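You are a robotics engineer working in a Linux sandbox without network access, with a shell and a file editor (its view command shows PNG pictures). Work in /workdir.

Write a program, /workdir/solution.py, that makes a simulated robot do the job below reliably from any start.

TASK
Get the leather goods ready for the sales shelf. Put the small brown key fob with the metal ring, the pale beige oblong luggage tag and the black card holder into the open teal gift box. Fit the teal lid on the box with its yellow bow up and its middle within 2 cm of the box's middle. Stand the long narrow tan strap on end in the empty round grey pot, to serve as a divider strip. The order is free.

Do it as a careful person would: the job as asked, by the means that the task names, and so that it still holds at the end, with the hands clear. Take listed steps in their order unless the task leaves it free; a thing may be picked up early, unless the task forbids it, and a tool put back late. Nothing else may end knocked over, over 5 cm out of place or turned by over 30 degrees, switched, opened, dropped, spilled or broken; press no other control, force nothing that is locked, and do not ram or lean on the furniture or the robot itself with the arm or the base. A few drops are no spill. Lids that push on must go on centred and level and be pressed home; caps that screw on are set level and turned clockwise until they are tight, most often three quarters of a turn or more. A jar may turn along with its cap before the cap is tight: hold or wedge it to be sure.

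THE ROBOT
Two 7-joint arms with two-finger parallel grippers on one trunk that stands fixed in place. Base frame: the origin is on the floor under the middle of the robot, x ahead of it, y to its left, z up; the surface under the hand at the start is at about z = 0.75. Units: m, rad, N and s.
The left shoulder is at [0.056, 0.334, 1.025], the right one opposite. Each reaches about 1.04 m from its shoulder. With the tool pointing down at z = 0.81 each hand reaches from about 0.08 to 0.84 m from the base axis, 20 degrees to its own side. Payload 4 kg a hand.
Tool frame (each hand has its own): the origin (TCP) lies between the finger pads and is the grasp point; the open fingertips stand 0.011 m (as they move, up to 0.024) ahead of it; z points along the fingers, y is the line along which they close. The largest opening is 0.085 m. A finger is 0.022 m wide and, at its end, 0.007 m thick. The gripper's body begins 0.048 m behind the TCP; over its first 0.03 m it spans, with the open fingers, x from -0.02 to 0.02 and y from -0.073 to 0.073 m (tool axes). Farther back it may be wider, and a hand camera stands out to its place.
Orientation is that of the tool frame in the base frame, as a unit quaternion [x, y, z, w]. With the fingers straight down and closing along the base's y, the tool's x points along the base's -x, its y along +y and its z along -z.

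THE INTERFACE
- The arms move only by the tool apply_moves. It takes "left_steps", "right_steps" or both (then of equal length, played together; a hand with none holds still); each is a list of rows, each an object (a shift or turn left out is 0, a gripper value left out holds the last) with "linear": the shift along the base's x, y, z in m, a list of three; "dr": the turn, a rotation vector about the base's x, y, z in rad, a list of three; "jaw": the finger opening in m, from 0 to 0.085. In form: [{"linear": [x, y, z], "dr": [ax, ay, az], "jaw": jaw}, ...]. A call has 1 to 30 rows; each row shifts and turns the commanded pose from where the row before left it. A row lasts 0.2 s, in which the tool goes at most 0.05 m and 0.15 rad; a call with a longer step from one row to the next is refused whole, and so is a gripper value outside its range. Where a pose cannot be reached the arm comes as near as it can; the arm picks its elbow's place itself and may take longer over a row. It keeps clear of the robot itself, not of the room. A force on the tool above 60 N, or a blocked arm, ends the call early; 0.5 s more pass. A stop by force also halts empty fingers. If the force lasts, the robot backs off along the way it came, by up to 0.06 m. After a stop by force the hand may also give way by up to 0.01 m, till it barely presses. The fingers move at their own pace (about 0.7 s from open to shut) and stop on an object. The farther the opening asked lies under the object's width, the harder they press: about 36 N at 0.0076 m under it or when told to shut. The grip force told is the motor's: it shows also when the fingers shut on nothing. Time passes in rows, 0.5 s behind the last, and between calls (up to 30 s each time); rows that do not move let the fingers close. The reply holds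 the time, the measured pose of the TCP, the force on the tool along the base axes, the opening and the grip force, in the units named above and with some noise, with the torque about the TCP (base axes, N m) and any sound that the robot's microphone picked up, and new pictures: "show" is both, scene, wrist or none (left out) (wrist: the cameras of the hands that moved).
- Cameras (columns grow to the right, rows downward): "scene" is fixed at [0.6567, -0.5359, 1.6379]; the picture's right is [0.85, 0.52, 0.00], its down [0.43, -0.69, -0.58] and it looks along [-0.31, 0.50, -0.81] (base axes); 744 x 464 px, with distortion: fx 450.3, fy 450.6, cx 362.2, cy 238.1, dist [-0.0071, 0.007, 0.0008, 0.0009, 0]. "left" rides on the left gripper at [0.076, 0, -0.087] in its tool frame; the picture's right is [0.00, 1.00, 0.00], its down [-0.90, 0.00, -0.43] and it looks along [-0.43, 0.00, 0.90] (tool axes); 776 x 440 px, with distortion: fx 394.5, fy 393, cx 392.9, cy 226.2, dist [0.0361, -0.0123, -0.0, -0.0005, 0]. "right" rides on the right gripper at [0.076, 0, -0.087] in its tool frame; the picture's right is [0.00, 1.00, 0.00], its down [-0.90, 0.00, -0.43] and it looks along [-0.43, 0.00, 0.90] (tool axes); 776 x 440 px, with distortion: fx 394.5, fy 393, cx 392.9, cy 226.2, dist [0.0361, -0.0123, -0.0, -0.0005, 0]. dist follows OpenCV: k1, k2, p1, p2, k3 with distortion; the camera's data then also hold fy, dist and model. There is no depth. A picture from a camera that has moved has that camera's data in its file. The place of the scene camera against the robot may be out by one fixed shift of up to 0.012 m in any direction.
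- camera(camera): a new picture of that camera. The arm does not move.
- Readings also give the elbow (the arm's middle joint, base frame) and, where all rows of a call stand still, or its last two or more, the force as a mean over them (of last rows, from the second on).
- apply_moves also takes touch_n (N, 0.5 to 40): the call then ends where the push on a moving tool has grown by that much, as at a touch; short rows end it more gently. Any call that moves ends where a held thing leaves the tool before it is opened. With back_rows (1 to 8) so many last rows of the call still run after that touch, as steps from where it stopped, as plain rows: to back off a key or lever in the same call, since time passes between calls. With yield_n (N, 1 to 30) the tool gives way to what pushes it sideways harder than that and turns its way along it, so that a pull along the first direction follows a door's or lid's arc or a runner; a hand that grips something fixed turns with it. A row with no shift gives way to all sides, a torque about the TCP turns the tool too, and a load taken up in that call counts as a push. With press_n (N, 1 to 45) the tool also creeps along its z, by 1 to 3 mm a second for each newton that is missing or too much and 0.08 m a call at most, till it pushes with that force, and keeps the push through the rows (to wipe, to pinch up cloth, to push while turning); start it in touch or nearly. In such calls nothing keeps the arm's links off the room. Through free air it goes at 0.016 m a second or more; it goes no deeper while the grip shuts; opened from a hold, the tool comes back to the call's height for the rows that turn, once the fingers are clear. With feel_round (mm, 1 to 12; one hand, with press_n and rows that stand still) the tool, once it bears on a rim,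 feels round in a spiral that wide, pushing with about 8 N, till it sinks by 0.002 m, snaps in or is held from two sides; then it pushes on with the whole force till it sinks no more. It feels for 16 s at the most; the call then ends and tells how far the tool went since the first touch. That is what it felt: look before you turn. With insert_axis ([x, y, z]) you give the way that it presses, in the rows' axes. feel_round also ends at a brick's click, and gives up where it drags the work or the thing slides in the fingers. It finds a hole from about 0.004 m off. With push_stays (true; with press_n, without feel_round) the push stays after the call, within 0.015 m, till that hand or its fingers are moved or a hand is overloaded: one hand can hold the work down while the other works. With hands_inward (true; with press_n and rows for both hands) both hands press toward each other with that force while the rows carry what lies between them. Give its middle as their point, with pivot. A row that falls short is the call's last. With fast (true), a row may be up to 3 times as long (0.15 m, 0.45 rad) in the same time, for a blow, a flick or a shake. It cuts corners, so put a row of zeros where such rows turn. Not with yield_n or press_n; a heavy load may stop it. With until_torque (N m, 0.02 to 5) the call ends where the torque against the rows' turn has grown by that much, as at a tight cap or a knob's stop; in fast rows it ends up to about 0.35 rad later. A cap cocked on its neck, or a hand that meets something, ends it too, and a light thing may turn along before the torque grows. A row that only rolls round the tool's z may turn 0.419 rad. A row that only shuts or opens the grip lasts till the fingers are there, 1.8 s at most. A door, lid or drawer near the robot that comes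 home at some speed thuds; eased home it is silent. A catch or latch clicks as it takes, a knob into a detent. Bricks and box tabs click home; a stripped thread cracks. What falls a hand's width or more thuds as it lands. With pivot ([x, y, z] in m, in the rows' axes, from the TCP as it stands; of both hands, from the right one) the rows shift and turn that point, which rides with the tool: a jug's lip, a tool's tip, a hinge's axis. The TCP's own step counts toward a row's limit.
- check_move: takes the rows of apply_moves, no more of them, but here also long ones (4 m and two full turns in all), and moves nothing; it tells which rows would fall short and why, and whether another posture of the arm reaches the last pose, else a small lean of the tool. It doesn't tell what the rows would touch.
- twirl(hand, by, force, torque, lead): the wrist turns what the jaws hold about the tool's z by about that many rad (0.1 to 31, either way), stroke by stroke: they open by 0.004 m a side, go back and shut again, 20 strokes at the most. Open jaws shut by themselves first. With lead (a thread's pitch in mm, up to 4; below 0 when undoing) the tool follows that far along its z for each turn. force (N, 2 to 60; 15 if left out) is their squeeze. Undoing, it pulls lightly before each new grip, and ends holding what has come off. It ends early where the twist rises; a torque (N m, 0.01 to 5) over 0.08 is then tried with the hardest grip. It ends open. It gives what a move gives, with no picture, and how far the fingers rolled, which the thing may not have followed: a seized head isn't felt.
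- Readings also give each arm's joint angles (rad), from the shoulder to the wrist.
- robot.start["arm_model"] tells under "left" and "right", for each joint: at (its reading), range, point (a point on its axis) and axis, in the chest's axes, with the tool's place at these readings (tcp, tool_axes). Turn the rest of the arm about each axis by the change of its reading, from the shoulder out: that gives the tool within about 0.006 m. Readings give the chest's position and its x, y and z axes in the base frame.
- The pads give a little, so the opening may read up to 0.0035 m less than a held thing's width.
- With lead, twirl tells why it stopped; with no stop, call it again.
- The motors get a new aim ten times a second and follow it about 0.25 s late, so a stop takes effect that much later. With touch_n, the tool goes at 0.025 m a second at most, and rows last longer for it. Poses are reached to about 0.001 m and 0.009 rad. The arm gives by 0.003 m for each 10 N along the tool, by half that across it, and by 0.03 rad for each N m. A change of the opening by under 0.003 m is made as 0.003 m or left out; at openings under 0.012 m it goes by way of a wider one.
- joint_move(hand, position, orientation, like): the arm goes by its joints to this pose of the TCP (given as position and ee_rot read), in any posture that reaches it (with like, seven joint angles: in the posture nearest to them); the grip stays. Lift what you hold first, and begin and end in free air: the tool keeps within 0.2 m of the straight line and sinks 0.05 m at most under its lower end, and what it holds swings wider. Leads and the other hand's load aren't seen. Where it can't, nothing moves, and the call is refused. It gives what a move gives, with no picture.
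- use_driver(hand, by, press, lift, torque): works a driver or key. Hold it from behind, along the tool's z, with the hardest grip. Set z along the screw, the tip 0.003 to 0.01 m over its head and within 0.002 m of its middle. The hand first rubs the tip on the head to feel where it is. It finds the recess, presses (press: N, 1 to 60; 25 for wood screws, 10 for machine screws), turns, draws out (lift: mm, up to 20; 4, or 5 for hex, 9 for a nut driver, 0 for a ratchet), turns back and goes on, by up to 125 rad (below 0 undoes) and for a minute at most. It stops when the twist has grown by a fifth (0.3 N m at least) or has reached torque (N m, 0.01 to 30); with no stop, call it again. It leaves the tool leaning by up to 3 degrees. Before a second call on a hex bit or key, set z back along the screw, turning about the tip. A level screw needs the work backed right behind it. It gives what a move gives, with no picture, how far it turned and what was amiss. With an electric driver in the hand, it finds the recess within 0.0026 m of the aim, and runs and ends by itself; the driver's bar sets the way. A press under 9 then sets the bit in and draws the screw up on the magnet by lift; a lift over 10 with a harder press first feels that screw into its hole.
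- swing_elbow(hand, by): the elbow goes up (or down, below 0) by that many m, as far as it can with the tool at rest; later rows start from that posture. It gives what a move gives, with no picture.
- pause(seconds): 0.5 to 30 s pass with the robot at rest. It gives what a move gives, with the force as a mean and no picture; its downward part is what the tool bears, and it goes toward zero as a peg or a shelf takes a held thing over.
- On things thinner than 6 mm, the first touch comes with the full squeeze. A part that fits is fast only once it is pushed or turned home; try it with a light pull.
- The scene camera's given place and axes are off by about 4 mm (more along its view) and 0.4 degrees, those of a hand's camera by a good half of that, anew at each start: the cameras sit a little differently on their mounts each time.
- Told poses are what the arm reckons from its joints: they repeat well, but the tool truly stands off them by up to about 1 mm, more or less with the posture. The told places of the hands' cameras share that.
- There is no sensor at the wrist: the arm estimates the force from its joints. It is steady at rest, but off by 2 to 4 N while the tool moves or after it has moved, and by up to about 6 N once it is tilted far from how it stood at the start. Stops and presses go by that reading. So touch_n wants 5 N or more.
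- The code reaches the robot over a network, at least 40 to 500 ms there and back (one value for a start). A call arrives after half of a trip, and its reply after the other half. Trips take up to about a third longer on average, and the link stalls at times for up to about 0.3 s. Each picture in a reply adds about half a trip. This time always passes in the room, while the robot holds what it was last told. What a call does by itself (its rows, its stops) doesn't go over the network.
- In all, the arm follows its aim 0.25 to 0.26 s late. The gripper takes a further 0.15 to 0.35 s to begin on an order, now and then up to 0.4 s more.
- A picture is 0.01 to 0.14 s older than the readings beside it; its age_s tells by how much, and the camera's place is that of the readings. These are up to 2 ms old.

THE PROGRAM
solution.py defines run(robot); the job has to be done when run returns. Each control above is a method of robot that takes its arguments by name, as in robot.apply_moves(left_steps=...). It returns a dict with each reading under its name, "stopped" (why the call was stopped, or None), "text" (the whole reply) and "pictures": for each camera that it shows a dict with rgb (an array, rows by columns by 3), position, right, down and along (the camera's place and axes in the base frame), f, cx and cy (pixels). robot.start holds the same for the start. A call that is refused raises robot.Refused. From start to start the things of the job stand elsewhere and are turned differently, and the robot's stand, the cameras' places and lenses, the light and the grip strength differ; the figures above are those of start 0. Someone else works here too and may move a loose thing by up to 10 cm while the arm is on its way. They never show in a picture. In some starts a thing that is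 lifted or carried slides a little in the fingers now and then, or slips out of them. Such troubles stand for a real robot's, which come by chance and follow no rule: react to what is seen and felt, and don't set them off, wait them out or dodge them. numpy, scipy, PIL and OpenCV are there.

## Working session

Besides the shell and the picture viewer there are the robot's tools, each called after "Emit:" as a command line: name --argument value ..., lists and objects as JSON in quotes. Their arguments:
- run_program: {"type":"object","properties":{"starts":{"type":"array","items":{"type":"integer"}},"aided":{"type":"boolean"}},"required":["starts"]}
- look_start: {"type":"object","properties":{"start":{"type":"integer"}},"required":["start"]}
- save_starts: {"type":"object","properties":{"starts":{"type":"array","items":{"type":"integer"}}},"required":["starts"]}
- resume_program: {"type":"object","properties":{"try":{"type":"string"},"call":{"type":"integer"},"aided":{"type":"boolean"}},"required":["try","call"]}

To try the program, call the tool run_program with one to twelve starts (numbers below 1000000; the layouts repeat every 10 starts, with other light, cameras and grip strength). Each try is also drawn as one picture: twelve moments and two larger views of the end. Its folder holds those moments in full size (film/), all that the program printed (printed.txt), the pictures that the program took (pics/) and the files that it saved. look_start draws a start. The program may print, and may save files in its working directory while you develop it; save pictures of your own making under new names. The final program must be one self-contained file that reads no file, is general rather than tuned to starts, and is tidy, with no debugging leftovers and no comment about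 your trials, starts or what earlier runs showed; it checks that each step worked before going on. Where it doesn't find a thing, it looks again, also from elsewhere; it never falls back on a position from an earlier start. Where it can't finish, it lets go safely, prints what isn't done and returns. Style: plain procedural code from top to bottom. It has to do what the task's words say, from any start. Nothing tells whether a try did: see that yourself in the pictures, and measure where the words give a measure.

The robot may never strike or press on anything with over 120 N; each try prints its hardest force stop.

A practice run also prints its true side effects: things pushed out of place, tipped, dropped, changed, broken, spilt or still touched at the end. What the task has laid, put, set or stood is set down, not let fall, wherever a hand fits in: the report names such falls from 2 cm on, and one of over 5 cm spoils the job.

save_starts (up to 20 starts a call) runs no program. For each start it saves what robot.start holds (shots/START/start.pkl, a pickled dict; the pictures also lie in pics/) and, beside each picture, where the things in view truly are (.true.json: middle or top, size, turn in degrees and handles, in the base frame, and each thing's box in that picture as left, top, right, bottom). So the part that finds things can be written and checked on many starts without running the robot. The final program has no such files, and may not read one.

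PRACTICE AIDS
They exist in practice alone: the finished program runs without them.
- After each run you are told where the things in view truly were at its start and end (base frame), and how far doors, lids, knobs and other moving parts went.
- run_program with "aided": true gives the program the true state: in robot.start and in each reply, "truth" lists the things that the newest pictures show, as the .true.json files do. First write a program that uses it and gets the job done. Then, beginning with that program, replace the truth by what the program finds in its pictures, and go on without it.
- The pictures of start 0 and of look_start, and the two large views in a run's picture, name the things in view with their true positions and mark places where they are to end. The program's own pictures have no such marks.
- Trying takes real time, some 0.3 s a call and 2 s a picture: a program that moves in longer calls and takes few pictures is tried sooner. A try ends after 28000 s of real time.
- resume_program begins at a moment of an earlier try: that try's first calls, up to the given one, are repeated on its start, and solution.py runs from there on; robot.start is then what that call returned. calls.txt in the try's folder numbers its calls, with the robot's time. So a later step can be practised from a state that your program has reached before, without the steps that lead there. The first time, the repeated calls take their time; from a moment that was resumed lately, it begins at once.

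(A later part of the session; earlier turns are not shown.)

```bash
cd /workdir; sed -n 1,420p dev/sol.py
```

```text
"""Pack the key fob, luggage tag and card holder into the gift box, fit its lid and stand the strap in the pot."""
from contextlib import suppress

import cv2
import numpy as np
from scipy.optimize import least_squares
from scipy.spatial.transform import Rotation

TABLE = 0.75
CLEAR = TABLE + 0.21                      # height at which a hand and its load pass over the things
AREA = (0.22, 0.88, -0.62, 0.62)          # x and y limits of the search
UP = np.array([0.0, 0.0, 1.0])
SIDE = {'left': 1, 'right': -1}
GOODS = ('card holder', 'luggage tag', 'key fob')
RIM = TABLE + 0.097                       # height of the box's rim
FLOOR = 0.004                             # thickness of the box's and the pot's bottom
LID_DEPTH = 0.026                         # how far the lid goes down over the rim
REACH = 0.69                              # how far from its shoulder a hand can work, pointing down
POSTURE = [0, 0.1, 0, 1.6, 0, 1.4, 2.0]   # joint angles of a resting arm, elbow up and far from all limits

# A stance is the tool's (x, y, z, yaw, tilt, roll); at zero angles the fingers point down, the camera on the
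# robot's side. These are the left hand's; the right hand's are their mirror images.
REST = (0.38, 0.36, 1.12, 1.2, 0, 0)
SURVEY = ((0.36, 0.25, 1.17, 0, 0, 0), (0.47, 0.2, 1.1, 0, 0, 0), (0.46, 0.27, 1.1, np.pi, 0, 0),
          (0.45, 0.25, 0.95, np.pi, 0, 0), (0.44, 0.25, 0.95, 0, 0, 0))
LOOKOUTS = ((0.38, 0.05, 1.15, 0, 0, 0), (0.56, 0.02, 1.1, 0, 0, 0), (0.52, 0.02, 1.1, np.pi, 0, 0),
            (0.46, 0.3, 1.12, np.pi / 2, 0, 0), (0.38, 0.3, 1.15, 0.1, 0, 0))

# Colours as ranges of (log R/G, log B/G, log G), counted from the colour of the cutting mat.
COLOURS = {
    'brown': ((0.55, -0.60, -2.0), (0.90, -0.20, -0.1)),
    'tan': ((0.42, -0.58, -1.5), (0.68, -0.24, 0.3)),
    'shaded tan': ((0.42, -0.60, -2.6), (0.90, -0.20, 0.3)),
    'beige': ((0.31, -0.40, -1.2), (0.48, -0.15, 0.6)),
    'yellow': ((0.22, -1.30, -1.3), (0.52, -0.40, 0.7)),
    'black': ((0.12, -0.15, -3.0), (0.36, 0.10, -0.7)),
    'grey': ((0.13, -0.13, -1.5), (0.31, 0.05, 0.8)),
    'white': ((0.05, -0.10, -0.3), (0.31, 0.10, 0.8)),
    'teal': ((-3.0, -0.10, -2.2), (-0.11, 0.18, 0.4)),
    'slate': ((-0.25, -0.03, -3.5), (0.17, 0.28, -0.6)),
    'mat': ((-0.10, -0.08, -0.8), (0.13, 0.08, 0.7)),
}


# ---------------------------------------------------------------- geometry

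def turn(vector):
    return Rotation.from_rotvec(vector).as_matrix()


def pose_of(position, axes=np.eye(3)):
    pose = np.eye(4)
    pose[:3, :3], pose[:3, 3] = axes, position
    return pose


def flat_pose(position, yaw):
    return pose_of(position, turn(UP * yaw))


def carry(pose, points):
    return np.asarray(points) @ pose[:3, :3].T + pose[:3, 3]


def yaw_of(pose):
    return np.arctan2(pose[1, 0], pose[0, 0])


def heading(yaw):
    return np.array([np.cos(yaw), np.sin(yaw), 0.0])


def nearest(angle, period, wanted):
    """The angle plus the whole number of periods that brings it nearest to the wanted one."""
    return angle + np.round((wanted - angle) / period) * period


def lattice(xs, ys, zs):
    return np.stack(np.meshgrid(xs, ys, zs, indexing='ij'), -1).reshape(-1, 3).astype(float)


def patch(half_x, half_y, z, nx, ny):
    return lattice(np.linspace(-half_x, half_x, nx), np.linspace(-half_y, half_y, ny), [z])


def sides(half_x, half_y, z, corner=0.0, step=0.003):
    """Points along the straight sides of a rectangle, each followed by its outward normal."""
    rows = []
    for sign in (-1, 1):
        for x in np.linspace(corner - half_x, half_x - corner, max(3, int(2 * (half_x - corner) / step))):
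            rows.append([x, sign * half_y, z, 0, sign, 0])
        for y in np.linspace(corner - half_y, half_y - corner, max(3, int(2 * (half_y - corner) / step))):
            rows.append([sign * half_x, y, z, sign, 0, 0])
    return np.array(rows)


def circle(radius, z, count):
    normals = np.array([heading(angle) for angle in np.arange(count) * 2 * np.pi / count])
    return np.hstack([normals * radius + UP * z, normals])


# ---------------------------------------------------------------- the things
# A thing's frame lies on its underside, with x along its length.
#   half, height, body: the room that it takes up      period: the turn after which it looks the same
#   colour, core, z: its main colour, the half width of the area so coloured and the height of that area
#   marks: (points, colour, whether the points have that colour)
#   edge: its outline, across which tone @ contrast falls by more than step on the way out
#   foot: the height of the outline where a side faces the camera
#   notch: points in it and points beside it, which are darker

def leather_piece(half_x, half_y, corner, colour):
    return {
        'half': (half_x, half_y), 'height': 0.003, 'period': np.pi, 'colour': colour, 'core': half_y, 'z': 0.003,
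        'body': sides(half_x, half_y, 0.003, corner / 2, 0.01)[:, :3],
        'marks': [(patch(half_x - 0.005, half_y - 0.004, 0.003, 8, 4), colour, True),
                  (sides(half_x + 0.005, half_y + 0.005, 0.003, 0.005, 0.009)[:, :3], colour, False)],
        'edge': sides(half_x, half_y, 0.0028, corner, 0.002), 'foot': 0.0002, 'contrast': (1, -1, 0), 'step': 0.2}


def key_fob():
    """Found by its leather part; the ring may lie beyond either end."""
    return {**leather_piece(0.025, 0.011, 0.006, 'brown'), 'half': (0.047, 0.0135), 'height': 0.007,
            'body': np.vstack([patch(0.036, 0.0135, 0.003, 5, 2), patch(0.047, 0.005, 0.003, 2, 2)])}


def card_holder():
    """Found by its black pocket; the thin grey flap stands out on the +y side."""
    edge = sides(0.0503, 0.0293, 0, 0.005, 0.002)
    edge[:, 2] = 0.0044 + edge[:, 1] * 0.062
    ring = sides(0.056, 0.035, 0.003, 0.005, 0.01)
    return {
        'half': (0.051, 0.04), 'height': 0.007, 'period': 2 * np.pi, 'colour': 'black', 'core': 0.029, 'z': 0.004,
        'body': np.vstack([lattice([-0.0505, 0.0505], [-0.028, 0, 0.035], [0.003]),
                           lattice([-0.041, 0, 0.041], [-0.0295, 0.044], [0.003])]),
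        'marks': [(patch(0.045, 0.021, 0.004, 8, 5) - [0, 0.003, 0], 'black', True),
                  (ring[ring[:, 4] < 1, :3], 'black', False),
                  (patch(0.04, 0.002, 0.001, 8, 2) + [0, 0.036, 0], 'grey', True)],
        'edge': edge[(edge[:, 4] < 1) | (abs(edge[:, 0]) > 0.04)], 'foot': 0.0005, 'contrast': (0, 0, -1), 'step': 0.2,
        'notch': (patch(0.004, 0.002, 0.003, 3, 3) + [0, 0.0255, 0],
                  lattice([-0.019, -0.016, 0.016, 0.019], [0.023, 0.026], [0.006]))}


def box_lid():
    """The ribbon runs along y."""
    plain = [-0.063, -0.05, -0.035, 0.035, 0.05, 0.063]
    edge = sides(0.0694, 0.0694, 0.027, 0.008)
    return {
        'half': (0.0695, 0.0695), 'height': 0.052, 'period': np.pi, 'colour': 'teal', 'core': 0.069, 'z': 0.029,
        'body': lattice([-0.0695, 0.0695], [-0.0695, 0.0695], [0, 0.028]),
        'marks': [(lattice(plain, plain, [0.029]), 'teal', True),
                  (lattice([-0.004, 0.004], [-0.063, -0.054, -0.045, 0.045, 0.054, 0.063], [0.029]), 'yellow', True),
                  (sides(0.09, 0.09, 0.012, 0.01, 0.02)[:, :3], 'teal', False)],
        'edge': edge[abs(edge[:, 0]) > 0.013], 'foot': 0.0, 'contrast': (-1, 0, 0), 'step': 0.08}


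def gift_box():
    """Found by its grey inside, which ends at the thin teal rim."""
    return {
        'half': (0.0655, 0.0655), 'height': 0.097, 'period': np.pi / 2, 'colour': 'grey', 'core': 0.064, 'z': 0.097,
        'marks': [(sides(0.058, 0.058, 0.097, 0, 0.012)[:, :3], 'grey', True),
                  (patch(0.04, 0.04, 0.097, 4, 4), 'mat', False),
                  (sides(0.07, 0.07, 0.097, 0, 0.012)[:, :3], 'grey', False)],
        'edge': sides(0.0641, 0.0641, 0.097, 0.003), 'contrast': (1, 0, 0), 'step': 0.06}


def round_pot():
    """Found by its dark mouth."""
    return {
        'half': (0.0, 0.0), 'radius': 0.032, 'height': 0.085, 'period': 0.1, 'colour': 'slate', 'core': 0.03, 'z': 0.085,
        'marks': [(np.vstack([circle(0.025, 0.085, 20), circle(0.012, 0.085, 8)])[:, :3], 'slate', True),
                  (circle(0.038, 0.085, 24)[:, :3], 'slate', False)],
        'edge': circle(0.031, 0.085, 60), 'contrast': (0, 0, -1), 'step': 0.2}


THINGS = {
    'card holder': card_holder(),
    'luggage tag': leather_piece(0.05, 0.03, 0.008, 'beige'),
    'key fob': key_fob(),
    'strap': leather_piece(0.065, 0.015, 0.007, 'tan'),
    'lid': box_lid(),
    'box': gift_box(),
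    'pot': round_pot(),
}

# How each is taken: its width in the fingers, the opening before, the height of the fingertips on it, the tool's
# skew and roll against it, and the choices of (shift along the thing, tilt), best first.
UPRIGHT = ((0, 0), (0, 0.2), (0, -0.2))
GRIPS = {
    'card holder': {'width': 0.0592, 'open': 0.07, 'z': 0, 'skew': 0, 'roll': -0.035, 'choices': UPRIGHT},
    'luggage tag': {'width': 0.0595, 'open': 0.072, 'z': 0, 'skew': 0, 'roll': 0, 'choices': UPRIGHT},
    'key fob': {'width': 0.0224, 'open': 0.036, 'z': 0, 'skew': 0, 'roll': 0, 'choices': UPRIGHT},
    'strap': {'width': 0.0295, 'open': 0.044, 'z': 0, 'skew': 0, 'roll': 0, 'choices': ((-0.04, -0.26), (-0.04, -0.1))},
    'lid': {'width': 0.018, 'open': 0.04, 'z': 0.029, 'skew': 0.15, 'roll': 0, 'choices': ((0, 0),)},
}


# ---------------------------------------------------------------- the hand

def fingertip(width):
    """How far the fingertips stand ahead of the tool's origin at this opening."""
    return np.sqrt(0.0575 ** 2 - (width / 2 - 0.0055) ** 2) - 0.033


def finger_blocks(width):
    """Both fingers as tapered blocks in the tool frame; each end of a block is (x0, x1, y0, y1, z)."""
    tip, pad, knuckle = fingertip(width), width / 2, 0.063 + width * 0.07
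    finger = [((-0.011, 0.011, pad, pad + 0.007, tip), (-0.011, 0.011, pad, pad + 0.015, tip - 0.035)),
              ((-0.014, 0.014, pad, pad + 0.015, tip - 0.033), (-0.014, 0.014, pad, pad + 0.031, tip - 0.047)),
              ((-0.014, 0.014, pad, pad + 0.031, tip - 0.047), (-0.014, 0.014, 0.03, knuckle, -0.07)),
              ((-0.02, 0.02, pad + 0.006, pad + 0.018, tip - 0.04), (-0.02, 0.02, 0.008, 0.025, -0.078)),
              ((-0.014, 0.014, 0.03, knuckle, -0.07), (-0.014, 0.014, 0.03, knuckle, -0.09))]
    return finger + [[(x0, x1, -y1, -y0, z) for x0, x1, y0, y1, z in block] for block in finger]


def hand_points(width):
    """Points that fill the fingers, the palm, the camera and the wrist."""
    body = [((-0.0375, 0.0375, -0.0375, 0.0375, -0.075), (-0.046, 0.046, -0.046, 0.046, -0.135)),
            ((-0.065, 0.096, -0.021, 0.021, -0.082), (-0.065, 0.096, -0.021, 0.021, -0.12)),
            ((-0.046, 0.08, -0.046, 0.046, -0.135), (-0.046, 0.08, -0.046, 0.046, -0.17))]
    points = []
    for front, back in np.array(finger_blocks(width) + body):
        for x0, x1, y0, y1, z in np.linspace(front, back, 2 + int(abs(front[4] - back[4]) / 0.012)):
            points.append(lattice(np.linspace(x0, x1, 2 + int((x1 - x0) / 0.016)),
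                                  np.linspace(y0, y1, 2 + int((y1 - y0) / 0.016)), [z]))
    return np.vstack(points)


def stance_pose(stance):
    return pose_of(stance[:3], turn(UP * stance[3]) @ turn([0, np.pi + stance[4], 0]) @ turn([stance[5], 0, 0]))


def stance_of(pose, yaw):
    """The stance for a pose of the tool, within half a turn of the given yaw."""
    return np.r_[pose[:3, 3], nearest(np.arctan2(-pose[1, 0], -pose[0, 0]), 2 * np.pi, yaw),
                 np.arcsin(pose[2, 0]), np.arctan2(-pose[2, 1], -pose[2, 2])]


def at_height(stance, z):
    return np.r_[stance[:2], z, stance[3:]]


def shifted(stance, shift):
    return np.r_[stance[:3] + shift, stance[3:]]


def mirrored(hand, stance):
    return np.array(stance, float) * [1, SIDE[hand], 1, SIDE[hand], 1, 1]


def other(hand):
    return 'left' if hand == 'right' else 'right'


def from_shoulder(hand, position):
    return position[:3] - np.array([0.06, SIDE[hand] * 0.33, 1.025])


def wrist_yaw(hand, position, turned):
    """The yaw at which the wrist, working at this position, stands so far from the start of its one full turn."""
    way = from_shoulder(hand, position)
    return np.arctan2(way[1], way[0]) + SIDE[hand] * turned


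def drawn_in(hand, stance):
    """The downward stance, brought as much nearer to the shoulder as the arm's length asks."""
    wrist = from_shoulder(hand, stance) + 0.31 * UP
    share = np.sqrt(0.715 ** 2 - wrist[2] ** 2) / np.hypot(*wrist[:2])
    return shifted(stance, min(0, share - 1) * wrist * [1, 1, 0])


# ---------------------------------------------------------------- pictures

def project(view, points):
    local = (np.asarray(points) - view['eye']) @ view['axes']
    depth = np.maximum(local[..., 2], 0.01)
    x, y = np.clip(local[..., 0] / depth, -1.8, 1.8), np.clip(local[..., 1] / depth, -1.8, 1.8)
    k1, k2, p1, p2, k3 = view['dist']
    r2 = np.minimum(x * x + y * y, 2)
    gain = 1 + r2 * (k1 + r2 * (k2 + r2 * k3))
    return np.stack([view['cx'] + view['f'] * (x * gain + 2 * p1 * x * y + p2 * (r2 + 2 * x * x)),
                     view['cy'] + view['fy'] * (y * gain + p1 * (r2 + 2 * y * y) + 2 * p2 * x * y)], -1)


def sample(image, pixels):
    pixels = pixels.astype(np.float32)
    return cv2.remap(image, pixels[..., 0], pixels[..., 1], cv2.INTER_LINEAR)


def mask_at(mask, pixels):
    """The mask at these pixels, False outside the picture."""
    column, row = np.moveaxis(np.rint(pixels).astype(int), -1, 0)
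    inside = (column >= 0) & (column < mask.shape[1]) & (row >= 0) & (row < mask.shape[0])
    return inside & mask[np.where(inside, row, 0), np.where(inside, column, 0)]


def level_grid(step, z=TABLE, area=AREA):
    x, y = np.meshgrid(np.arange(area[0], area[1], step), np.arange(area[2], area[3], step))
    return np.stack([x, y, np.full(x.shape, z)], -1)


def hide(view, corners, margin):
    """The view without the pixels that the hull of these corners covers."""
    mask = view['clear'].astype(np.uint8)
    hull = cv2.convexHull(np.rint(project(view, corners)).astype(np.int32))
    cv2.fillConvexPoly(mask, hull, 0)
    cv2.polylines(mask, [hull], True, 0, 2 * margin)
    return {**view, 'clear': mask > 0}


def remount(view, mount):
    """The view after a small shift and turn of the camera on its mount."""
    return {**view, 'eye': view['eye'] + view['axes'] @ mount[:3], 'axes': view['axes'] @ turn(mount[3:])}


def make_view(picture, tool, width, mount, mat):
    """A picture as tones counted from the mat's, with its camera and the pixels that the fingers leave clear."""
    red, green, blue = cv2.split(np.log(cv2.GaussianBlur(picture['rgb'].astype(np.float32), (0, 0), 0.7) + 4))
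    view = remount({
        'eye': np.array(picture['position'], float),
        'axes': np.array([picture['right'], picture['down'], picture['along']], float).T,
        'f': picture['f'], 'fy': picture.get('fy', picture['f']), 'cx': picture['cx'], 'cy': picture['cy'],
        'dist': picture.get('dist', [0.0] * 5), 'tool': tool,
        'tone': np.dstack([red - green, blue - green, green]) - np.float32(mat),
        'clear': np.pad(np.ones(np.array(green.shape) - 2, bool), 1)}, mount)
    for block in finger_blocks(width):
        view = hide(view, carry(tool, np.vstack([lattice(end[:2], end[2:4], end[4:]) for end in block])), 3)
    return view


def coloured(view, colour):
    return (cv2.inRange(view['tone'], *COLOURS[colour]) > 0) & view['clear']


def light_at(view, points):
    """The brightness of those of the points that are in view."""
    pixels = project(view, points)
    return sample(view['tone'], pixels[None])[0, mask_at(view['clear'], pixels), 2]


def bare_table(view):
    bare = (coloured(view, 'mat') | coloured(view, 'white')).astype(np.uint8)
    return cv2.morphologyEx(bare, cv2.MORPH_CLOSE, np.ones((11, 11), np.uint8)) > 0


def mat_tone(views):
    """The commonest greenish tone on the table."""
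    tones = []
    for view in views:
        pixels = project(view, level_grid(0.006))
        tones.append(sample(view['tone'], pixels)[mask_at(view['clear'], pixels)])
    tones = np.vstack(tones)
    tones = tones[(tones[:, 0] < -0.08) & (tones[:, 0] > -0.45) & (tones[:, 2] > 4)]
    mat = np.median(tones, 0)
    for _ in range(5):
        mat = np.median(tones[np.hypot(*(tones - mat)[:, :2].T) < 0.08], 0)
    return mat


def texture_matches(first, second, half=13, reach=14):
    """Pairs of places, in pixels, at which two maps of the table show the same texture."""
    mask = np.pad((first[1] & second[1])[30:-30, 30:-30], 30)
    corners = cv2.goodFeaturesToTrack(np.clip(first[0], -0.1, 0.1), 150, 0.05, 15, mask=mask, blockSize=9)
    pairs, wide = [], half + reach
    for x, y in [] if corners is None else corners[:, 0].astype(int):
        score = cv2.matchTemplate(second[0][y - wide:y + wide + 1, x - wide:x + wide + 1],
                                  first[0][y - half:y + half + 1, x - half:x + half + 1], cv2.TM_CCOEFF_NORMED)
        _, best, _, (i, j) = cv2.minMaxLoc(score)
        if best > 0.85 and 0 < i < 2 * reach and 0 < j < 2 * reach:
            before, after = score[[j, j - 1], [i - 1, i]], score[[j, j + 1], [i + 1, i]]
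            fine = (after - before) / (2 * np.maximum(2 * best - before - after, 1e-6))
            pairs.append([[x, y], fine + [x + i - reach, y + j - reach]])
    return np.array(pairs)


def find_mount(views):
    """The shift and turn of the camera on its mount with which its views of the table agree best."""
    grid, maps, matches = level_grid(0.001), [], []
    for view in views:
        pixels = project(view, grid)
        light = sample(np.ascontiguousarray(view['tone'][..., 2]), pixels)
        maps.append((cv2.GaussianBlur(light, (0, 0), 1) - cv2.GaussianBlur(light, (0, 0), 4),
                     cv2.erode(mask_at(view['clear'], pixels).astype(np.uint8), np.ones((41, 41), np.uint8))))
    for i in range(len(views)):
        for j in range(i):
            pairs = texture_matches(maps[i], maps[j])
            if len(pairs) > 3:
                places = grid[0, 0] + np.pad(pairs * 0.001, ((0, 0), (0, 0), (0, 1)))
                matches.append([(views[k], (places[:, n] - views[k]['eye']) @ views[k]['axes'])
                                for n, k in enumerate((i, j))])

    def on_table(view, rays, mount):
        view = remount(view, mount)
        rays = rays @ view['axes'].T
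        return (view['eye'] + rays * (TABLE - view['eye'][2]) / rays[:, 2:])[:, :2].ravel()

    def misfit(mount):
        gaps = [(on_table(*first, mount) - on_table(*second, mount)) / 0.0005 for first, second in matches]
        return np.concatenate(gaps + [mount / 0.004])

    mount = np.zeros(6)
    for scale in (4, 1):
        mount = least_squares(misfit, mount, loss='cauchy', f_scale=scale, x_scale=0.001).x
    return mount


# ---------------------------------------------------------------- finding a thing in a picture

LYING = np.array([0.02, 0.02, 1e-5, 1e-5, 1e-5, 0.3])
LOOSE = np.array([0.02, 0.02, 0.01, 0.1, 0.1, 0.3])


def colour_agreement(view, thing, poses):
    """For each pose: how well the colours agree with the thing's marks, and which share of it is in view."""
    agreement, seen = [], []
    for points, colour, wanted in thing['marks']:
        pixels = project(view, points @ poses[:, :3, :3].transpose(0, 2, 1) + poses[:, None, :3, 3])
        clear = mask_at(view['clear'], pixels)
        right = clear & (mask_at(coloured(view, colour), pixels) == wanted)
        agreement.append((right.sum(1) + 1) / (clear.sum(1) + 1))
        seen.append(clear.mean(1))
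```

```bash
cd /workdir; sed -n 420,820p dev/sol.py
```

```text
        seen.append(clear.mean(1))
    return np.prod(agreement, 0), seen[0]


def likely_poses(view, thing, base, area):
    """The few poses in the area at which the colours suggest the thing, lying flat at the height base."""
    step = thing['core'] / 10 + 0.002
    grid = level_grid(step, base + thing['z'], area)
    pixels, size = project(view, grid), (int(thing['core'] * 1.6 / step) | 1,) * 2
    shown = cv2.blur(mask_at(coloured(view, thing['colour']), pixels).astype(np.float32), size)
    clear = cv2.blur(mask_at(view['clear'], pixels).astype(np.float32), size)
    spots = grid[(shown > 0.45 * clear) & (clear > 0.1)] - UP * thing['z']
    if not len(spots):
        return []
    yaws = np.arange(0, thing['period'], 0.11)
    poses = np.tile([flat_pose(np.zeros(3), yaw) for yaw in yaws], (len(spots), 1, 1))
    poses[:, :3, 3] = np.repeat(spots, len(yaws), 0)
    agreement, seen = np.hstack([colour_agreement(view, thing, poses[i:i + 5000]) for i in range(0, len(poses), 5000)])
    score, found = agreement * np.minimum(1, seen / 0.6), []
    while len(found) < 4 and score.max() > 0.2:
        found.append(poses[score.argmax()])
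        near = np.linalg.norm(poses[:, :3, 3] - found[-1][:3, 3], axis=1) < 0.02
        score[near & (poses[:, :3, 0] @ found[-1][:3, 0] > 0)] = 0
    return found


def find_edges(view, thing, pose, reach):
    """Search across the thing's outline for the picture's edges. For each point of the outline this gives the point,
    the edge's pixel, the direction of the search, the pixels to a millimetre, and whether it is visible and found."""
    edge, normal = thing['edge'][:, :3].copy(), thing['edge'][:, 3:] @ pose[:3, :3].T
    edge[np.sum((view['eye'] - carry(pose, edge)) * normal, 1) > 0, 2] = thing.get('foot', thing['z'])
    points = carry(pose, edge)
    pixels = project(view, points)
    along = project(view, points + np.cross(pose[:3, 2], normal) * 0.001) - pixels
    across = along[:, ::-1] * [1, -1] / np.maximum(np.linalg.norm(along, axis=1, keepdims=True), 1e-9)
    per_mm = np.sum((project(view, points + normal * 0.001) - pixels) * across, 1)
    across *= np.sign(per_mm)[:, None]
    span = int(2 * max(2, reach * 1000 * np.median(abs(per_mm)))) + 4
    line = pixels[:, None] + np.arange(-span, span + 1)[:, None] / 2 * across[:, None]
    clear, profile = mask_at(view['clear'], line), sample(view['tone'] @ np.float32(thing['contrast']), line)
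    fall = (profile[:, :-6] - profile[:, 6:]) * (clear[:, :-6] & clear[:, 6:])
    peak = fall[:, 1:-1].argmax(1) + 1
    before, top, after = (fall[np.arange(len(edge)), peak + k] for k in (-1, 0, 1))
    fine = np.clip((after - before) / (2 * np.maximum(2 * top - before - after, 1e-6)), -1, 1)
    visible = clear[:, span - 4:span + 5].all(1)
    target = pixels + ((peak + 3 - span + fine) / 2)[:, None] * across
    return edge, target, across, abs(per_mm), visible, visible & (top > thing['step'])


def fit_thing(view, name, pose, freedom=LYING, reaches=(0.007, 0.004, 0.002)):
    """Pull the thing's outline onto the picture's edges; freedom is how far the pose may give along and about its
    axes. Returns the pose, how well outline and colours agree (0 to 1) and the share of the outline in view."""
    thing, start, change = THINGS[name], pose, np.zeros(6)
    for reach in reaches:
        edge, target, across, per_mm, visible, found = find_edges(view, thing, pose, reach)
        if found.sum() < 10:
            return pose, 0.0, visible.mean()

        def misfit(change):
            pixels = project(view, carry(start @ pose_of(change[:3], turn(change[3:])), edge))
            return np.r_[np.sum((pixels - target) * across, 1)[found], change / freedom]

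        scale = max(0.7, reach * 250 * np.median(per_mm))
        change = least_squares(misfit, change, loss='cauchy', f_scale=scale, x_scale=freedom).x
        pose = start @ pose_of(change[:3], turn(change[3:]))
    fitting = np.sum(abs(misfit(change)[:-6]) < np.maximum(1, reach * 500 * per_mm[found])) / visible.sum()
    return pose, fitting * colour_agreement(view, thing, pose[None])[0][0], visible.mean()


def notch_shows(view, thing, pose):
    if 'notch' not in thing:
        return True
    inside, beside = (np.median(sample(view['tone'], project(view, carry(pose, [points])))[0, :, 2])
                      for points in thing['notch'])
    return inside > beside + 0.2


def best_sighting(view, name, area=AREA, least_visible=0.7, base=TABLE):
    """The thing's best pose in this view and a score for it, or (None, 0). On the table it lies flat."""
    best = None, 0.0
    for pose in likely_poses(view, THINGS[name], base, area):
        if base > TABLE:
            pose, _, _ = fit_thing(view, name, pose, LOOSE, (0.014, 0.01))
        pose, quality, visible = fit_thing(view, name, pose, LOOSE if base > TABLE else LYING)
        if quality > 0.45 and visible > least_visible and quality * visible > best[1] and notch_shows(view, THINGS[name], pose):
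            best = pose, quality * visible
    return best


def around(pose, reach):
    return pose[0, 3] - reach, pose[0, 3] + reach, pose[1, 3] - reach, pose[1, 3] + reach


# ---------------------------------------------------------------- moving and looking

def tool_pose(job, hand):
    reading = job['reading']
    return pose_of(reading[hand + '_position'], Rotation.from_quat(reading[hand + '_ee_rot']).as_matrix())


def opening(job, hand):
    return job['reading'][hand + '_gripper_width']


def grips(job, hand):
    return job['reading'][hand + '_grasp_force'] > 8 and opening(job, hand) > 0.002


def holds(job, hand, name):
    return grips(job, hand) and abs(opening(job, hand) - GRIPS[name]['width']) < 0.004


def steps_along(path, step=0.04, swing=0.14):
    """The path of stances, filled in so that no shift is longer than step and no turn wider than swing."""
    stances = [path[0]]
    for start, end in zip(path, path[1:]):
        change = end - start
        count = int(max(np.linalg.norm(change[:3]) / step, np.linalg.norm(change[3:]) / swing)) + 1
        stances += list(np.linspace(start, end, count + 1)[1:])
    return stances


def rows_along(stances):
    poses = [stance_pose(stance) for stance in stances]
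    return [{'linear': (b - a)[:3, 3].tolist(), 'dr': Rotation.from_matrix(b[:3, :3] @ a[:3, :3].T).as_rotvec().tolist()}
            for a, b in zip(poses, poses[1:])]


def arrived(job, hand, stance):
    """Whether the hand is at the stance; the commanded stance is kept in step either way."""
    gap = np.linalg.inv(stance_pose(stance)) @ tool_pose(job, hand)
    there = (not job['reading']['stopped'] and np.linalg.norm(gap[:3, 3]) < 0.005
             and Rotation.from_matrix(gap[:3, :3]).magnitude() < 0.03)
    job['aim'][hand] = stance if there else stance_of(tool_pose(job, hand), (job['aim'][hand][3] + stance[3]) / 2)
    return there


def move(job, hand, *path, jaw=None, step=0.04, touch=None):
    """Go straight from stance to stance. True if the hand got to the last.
    With touch, a move straight down stops at a push of so many newtons."""
    stances = steps_along([job['aim'][hand], *path], step)
    for i in range(0, len(stances) - 1, 30):
        part = stances[i:i + 31]
        rows = rows_along(part)
        if jaw is not None:
            rows[0]['jaw'] = jaw
        job['reading'] = job['robot'].apply_moves(**{hand + '_steps': rows}, **({'touch_n': touch} if touch else {}))
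        if not arrived(job, hand, part[-1]):
            if 'force on the tool changed' in (job['reading']['stopped'] or ''):
                job['aim'][hand] = at_height(part[-1], job['aim'][hand][2])
            return False
    return True


def move_both(job, stance):
    """Bring the left hand to the stance and the right hand to its mirror image, with open fingers."""
    rows = {hand: rows_along(steps_along([job['aim'][hand], mirrored(hand, stance)])) for hand in SIDE}
    count = max(len(own) for own in rows.values())
    for own in rows.values():
        own += [{'linear': [0, 0, 0]}] * (count - len(own))
        own[0]['jaw'] = 0.085
    for i in range(0, count, 30):
        job['reading'] = job['robot'].apply_moves(**{hand + '_steps': rows[hand][i:i + 30] for hand in SIDE})
    for hand in SIDE:
        arrived(job, hand, mirrored(hand, stance))


def set_jaw(job, hand, width):
    job['reading'] = job['robot'].apply_moves(**{hand + '_steps': [{'jaw': width}] + [{'linear': [0, 0, 0]}] * 2})


def rise(job, hand, z=CLEAR):
    """Go straight up to the height, on from wherever a stop ends the move."""
    for _ in range(3):
        if job['aim'][hand][2] < z - 0.002:
            move(job, hand, at_height(job['aim'][hand], z), step=0.025)


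def rest(job, hand):
    """Bring the hand to its resting place, and unwind the arm if it has strayed from its plain posture."""
    stance = mirrored(hand, REST)
    if np.linalg.norm(job['aim'][hand] - stance) > 0.01:
        rise(job, hand)
        move(job, hand, stance)
    if abs(np.subtract(job['reading'][hand + '_joint angles'], POSTURE)).max() > 0.6:
        orientation = Rotation.from_matrix(stance_pose(stance)[:3, :3]).as_quat()
        with suppress(job['robot'].Refused):
            job['reading'] = job['robot'].joint_move(
                hand=hand, position=stance[:3].tolist(), orientation=orientation.tolist(), like=POSTURE)
            arrived(job, hand, stance)


def travel(job, hand, stance, jaw=None):
    """Go over everything to a stance in free air, with the other hand out of the way."""
    rest(job, other(hand))
    rise(job, hand)
    return move(job, hand, stance, jaw=jaw)


def in_reach(job, hand, path):
    stances = steps_along([job['aim'][hand], *path], 0.06, 0.2)
    rows = rows_along([stances[i] for i in np.linspace(0, len(stances) - 1, min(len(stances), 31)).round().astype(int)])
    return 'every row is in reach' in job['robot'].check_move(**{hand + '_steps': rows})['text']


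def settle(job, hand):
    """Let the hand come to rest, and count its further moves from where it then is."""
    job['reading'] = job['robot'].pause(seconds=0.5)
    job['aim'][hand] = np.r_[tool_pose(job, hand)[:3, 3], job['aim'][hand][3:]]


def snapshot(job, hand):
    settle(job, hand)
    return job['robot'].camera(camera=hand)['pictures'][hand], tool_pose(job, hand), opening(job, hand)


def look(job, hand):
    return make_view(*snapshot(job, hand), job['mount'][hand], job['mat'][hand])


def survey(job):
    """Look over the table with both hands, calibrate their cameras on it and note where the things are."""
    shots = {hand: [] for hand in SIDE}
    for stance in SURVEY:
        move_both(job, stance)
        for hand in SIDE:
            shots[hand].append(snapshot(job, hand))
    move_both(job, REST)
    for hand in SIDE:
        views = [make_view(*shot, np.zeros(6), np.zeros(3)) for shot in shots[hand]]
        job['mat'][hand], job['mount'][hand] = mat_tone(views), find_mount(views)
        job['survey'] += [make_view(*shot, job['mount'][hand], job['mat'][hand]) for shot in shots[hand][:3]]
    for view in job['survey']:
        view['bare'] = bare_table(view)
    for name in THINGS:
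        pose, _ = max((best_sighting(view, name) for view in job['survey']), key=lambda sighting: sighting[1])
        if pose is not None:
            job['where'][name] = job['surveyed'][name] = pose


def notice(job, view, name, least_visible=0.7):
    """Note where the view shows the thing, if it does: near its last place if that is known, else anywhere.
    The lid may also lie on the box."""
    area = around(job['where'][name], 0.14) if name in job['where'] else AREA
    sightings = [best_sighting(view, name, area, least_visible)]
    if name == 'lid' and job['lid_moved'] and 'box' in job['where']:
        sightings.append(best_sighting(view, name, around(job['where']['box'], 0.14), least_visible, RIM - LID_DEPTH / 2))
    pose, _ = max(sightings, key=lambda sighting: sighting[1])
    if pose is not None:
        job['where'][name] = pose
    return pose is not None


def search(job, name, hands=tuple(SIDE)):
    """Look for the thing from one place after another, starting on the side where it was last."""
    last = job['where'].pop(name, np.eye(4))
    for hand in sorted(hands, key=lambda hand: -SIDE[hand] * last[1, 3]):
        for stance in LOOKOUTS:
            travel(job, hand, mirrored(hand, stance), 0.085)
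            if notice(job, look(job, hand), name):
                return True
    return False


def look_over(job, hand, name, yaw):
    """Look at the thing from above, and at the tall things round it. Returns the view if it shows the thing."""
    travel(job, hand, drawn_in(hand, np.r_[job['where'][name][:2, 3], CLEAR + 0.03, yaw, 0, 0]), 0.085)
    view = look(job, hand)
    for tall in ('box', 'lid', 'pot'):
        if tall != name and tall in job['where'] and (tall == 'pot' or not job['lid_moved']):
            notice(job, view, tall)
    return view if notice(job, view, name) else None


# ---------------------------------------------------------------- planning

def gaps(places, points, skip=()):
    """For each point: the distance from it, and all above it, to the nearest of the things other than skip."""
    least = np.full(len(points), 0.03)
    for name, pose in places.items():
        if name not in skip:
            thing, local = THINGS[name], (points - pose[:3, 3]) @ pose[:3, :3]
            beside = np.hypot(*np.maximum(abs(local[:, :2]) - thing['half'], 0).T) - thing.get('radius', 0)
            least = np.minimum(least, np.maximum(beside, local[:, 2] - thing['height']))
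    return least


def room(job, points, skip):
    return gaps(job['where'], points, skip).min()


def seen_through(job, points):
    """For each point: whether a picture of the survey saw the bare table through it."""
    return np.any([mask_at(view['bare'], project(view, points)) for view in job['survey']], 0)


def open_share(job, points, skip):
    """The share of the points that have the table under them, with nothing on it other than skip."""
    ground = points * [1, 1, 0] + UP * TABLE
    table = seen_through(job, ground) | (gaps(job['surveyed'], ground) < 0.02)
    return np.mean(table & (gaps(job['where'], ground, skip) > 0.005))


def risk(job, points):
    """A cost for bringing the raised parts of the hand where unknown things may stand."""
    raised = points[(points[:, 2] > TABLE + 0.04) & (points[:, 2] < TABLE + 0.16)]
    return 1 - seen_through(job, raised).mean() if len(raised) else 0.0


def span(job, hand, name):
    return np.hypot(*from_shoulder(hand, job['where'][name][:3, 3])[:2])


def choose_hand(job, name, target):
    """The hand that reaches the thing and has the shorter way to it and to its target."""
    return min(SIDE, key=lambda hand: (max(span(job, hand, name), REACH), max(span(job, hand, name), span(job, hand, target))))


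def touching(spot, angles, width):
    """The stance in which the fingertips, so far open, just touch a level surface with their middle at the spot."""
    axes = stance_pose(np.r_[0, 0, 0, angles])[:3, :3]
    tips = patch(0.011, width / 2 + 0.005, fingertip(width), 2, 2) @ axes.T
    return np.r_[spot[:2] - tips.mean(0)[:2], spot[2] - tips[:, 2].min(), angles]


def grasps(job, hand, name, pose):
    """All ways to take the thing at this pose, best first, as (cost, room round the hand, stance)."""
    grip, found = GRIPS[name], []
    points = hand_points(grip['open'])
    for flip in (0, np.pi):
        for rank, (along, tilt) in enumerate(grip['choices']):
            angles = grip['skew'] + flip, tilt, grip['roll'] * np.cos(flip)
            tool = pose @ stance_pose(touching(heading(flip) * along + UP * grip['z'], angles, grip['open']))
            stance, placed = stance_of(tool, wrist_yaw(hand, pose[:3, 3], np.pi)), carry(tool, points)
            free, turned = room(job, placed, [name]), abs(stance[3] - wrist_yaw(hand, pose[:3, 3], 0))
            cost = max(0, 1 - free / 0.015) + 0.5 * (rank > 0) + 2 * risk(job, placed) + 0.05 * abs(turned - 1.9)
            if 0.1 < turned < 2 * np.pi - 0.2:
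                found.append((cost, free, stance))
    return sorted(found, key=lambda grasp: grasp[0])


def choose_grasp(job, hand, name):
    for _, free, stance in grasps(job, hand, name, job['where'][name]):
        failed = any(np.linalg.norm(stance - blocked) < 0.02 for blocked in job['blocked'])
        if free > 0.005 and not failed and in_reach(job, hand, [at_height(stance, CLEAR - 0.03), stance]):
            return stance
    return None


def slides(job, hand, name):
    """Ways to slide a flat piece to where the hand has room, best first, as (cost, stance, shift)."""
    pose, thing, fist, found = job['where'][name], THINGS[name], hand_points(0), []
    outline = sides(*np.add(thing['half'], 0.012), 0, 0, 0.01)[:, :3]
    start_room = room(job, carry(pose, thing['body']), [name])
    for distance in (0.02, 0.035, 0.05, 0.07, 0.09):
        for way in np.arange(16) * np.pi / 8:
            shift = heading(way) * distance
            swept = np.vstack([carry(pose, thing['body']) + shift * share for share in (0.25, 0.5, 0.75, 1)])
            if room(job, swept, [name]) < min(start_room, 0.008) - 0.001:
                continue
            after = pose_of(shift) @ pose
            free = max(grasp[1] for grasp in grasps(job, hand, name, after))
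            if free < 0.012:
                continue
            fresh = carry(after, outline)
            fresh = fresh[(abs(carry(np.linalg.inv(pose), fresh)[:, :2]) > np.add(thing['half'], 0.004)).any(1)]
            cost = 5 * distance - 20 * min(free, 0.022) + 3 * (1 - open_share(job, fresh, [name]))
            for turned in np.arange(0.4, 4.4, 0.4):
                for tilt in (0, 0.3, -0.3):
                    stance = touching(pose[:3, 3] + UP * thing['z'], [wrist_yaw(hand, pose[:3, 3], turned), tilt, 0], 0)
                    placed = carry(stance_pose(stance), fist)
                    free = room(job, np.vstack([placed, placed + shift / 2, placed + shift]), [name])
                    if free > 0.005:
                        found.append((cost - 20 * min(free, 0.015) + abs(tilt) / 3 + abs(turned - 1.9) / 50, stance, shift))
        if len(found) > 60:
            break
    return sorted(found, key=lambda slide: slide[0])


def placing_yaw(job, hand, position):
    """The yaw at which the load was taken, or the nearest that leaves the wrist room to turn at this position."""
    return np.clip(job['loads'][hand]['from'][3], *sorted(wrist_yaw(hand, position, turned) for turned in (1.1, 5)))


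def loaded_points(job, hand):
    load = job['loads'][hand]
    return np.vstack([hand_points(GRIPS[load['name']]['width']), carry(load['held'], THINGS[load['name']]['body'])])


def routes(job, hand, ending, target):
    """Paths that lift the load and carry it level to the stances of the ending, as (cost, path). Every step costs,
    the more the higher it is and the less open the table on which the load would land if it slipped."""
    start, skip, found = job['aim'][hand], [job['loads'][hand]['name'], target], []
    first, ring = at_height(start, ending[0][2]), np.vstack([circle(0.04, 0, 6), circle(0.09, 0, 12)])[:, :3]
    way = ending[0] - first
    aside = heading(np.arctan2(way[1], way[0]) + np.pi / 2)
    for share in (0.25, 0.5, 0.75):
        for offset in np.arange(-0.18, 0.19, 0.045):
            path = [first, shifted(first + share * way, aside * offset), *ending]
            places = np.array(steps_along(path[:-1], 0.02, 0.07))[:, None, :3]
            landing = open_share(job, (places + ring).reshape(-1, 3), skip)
```

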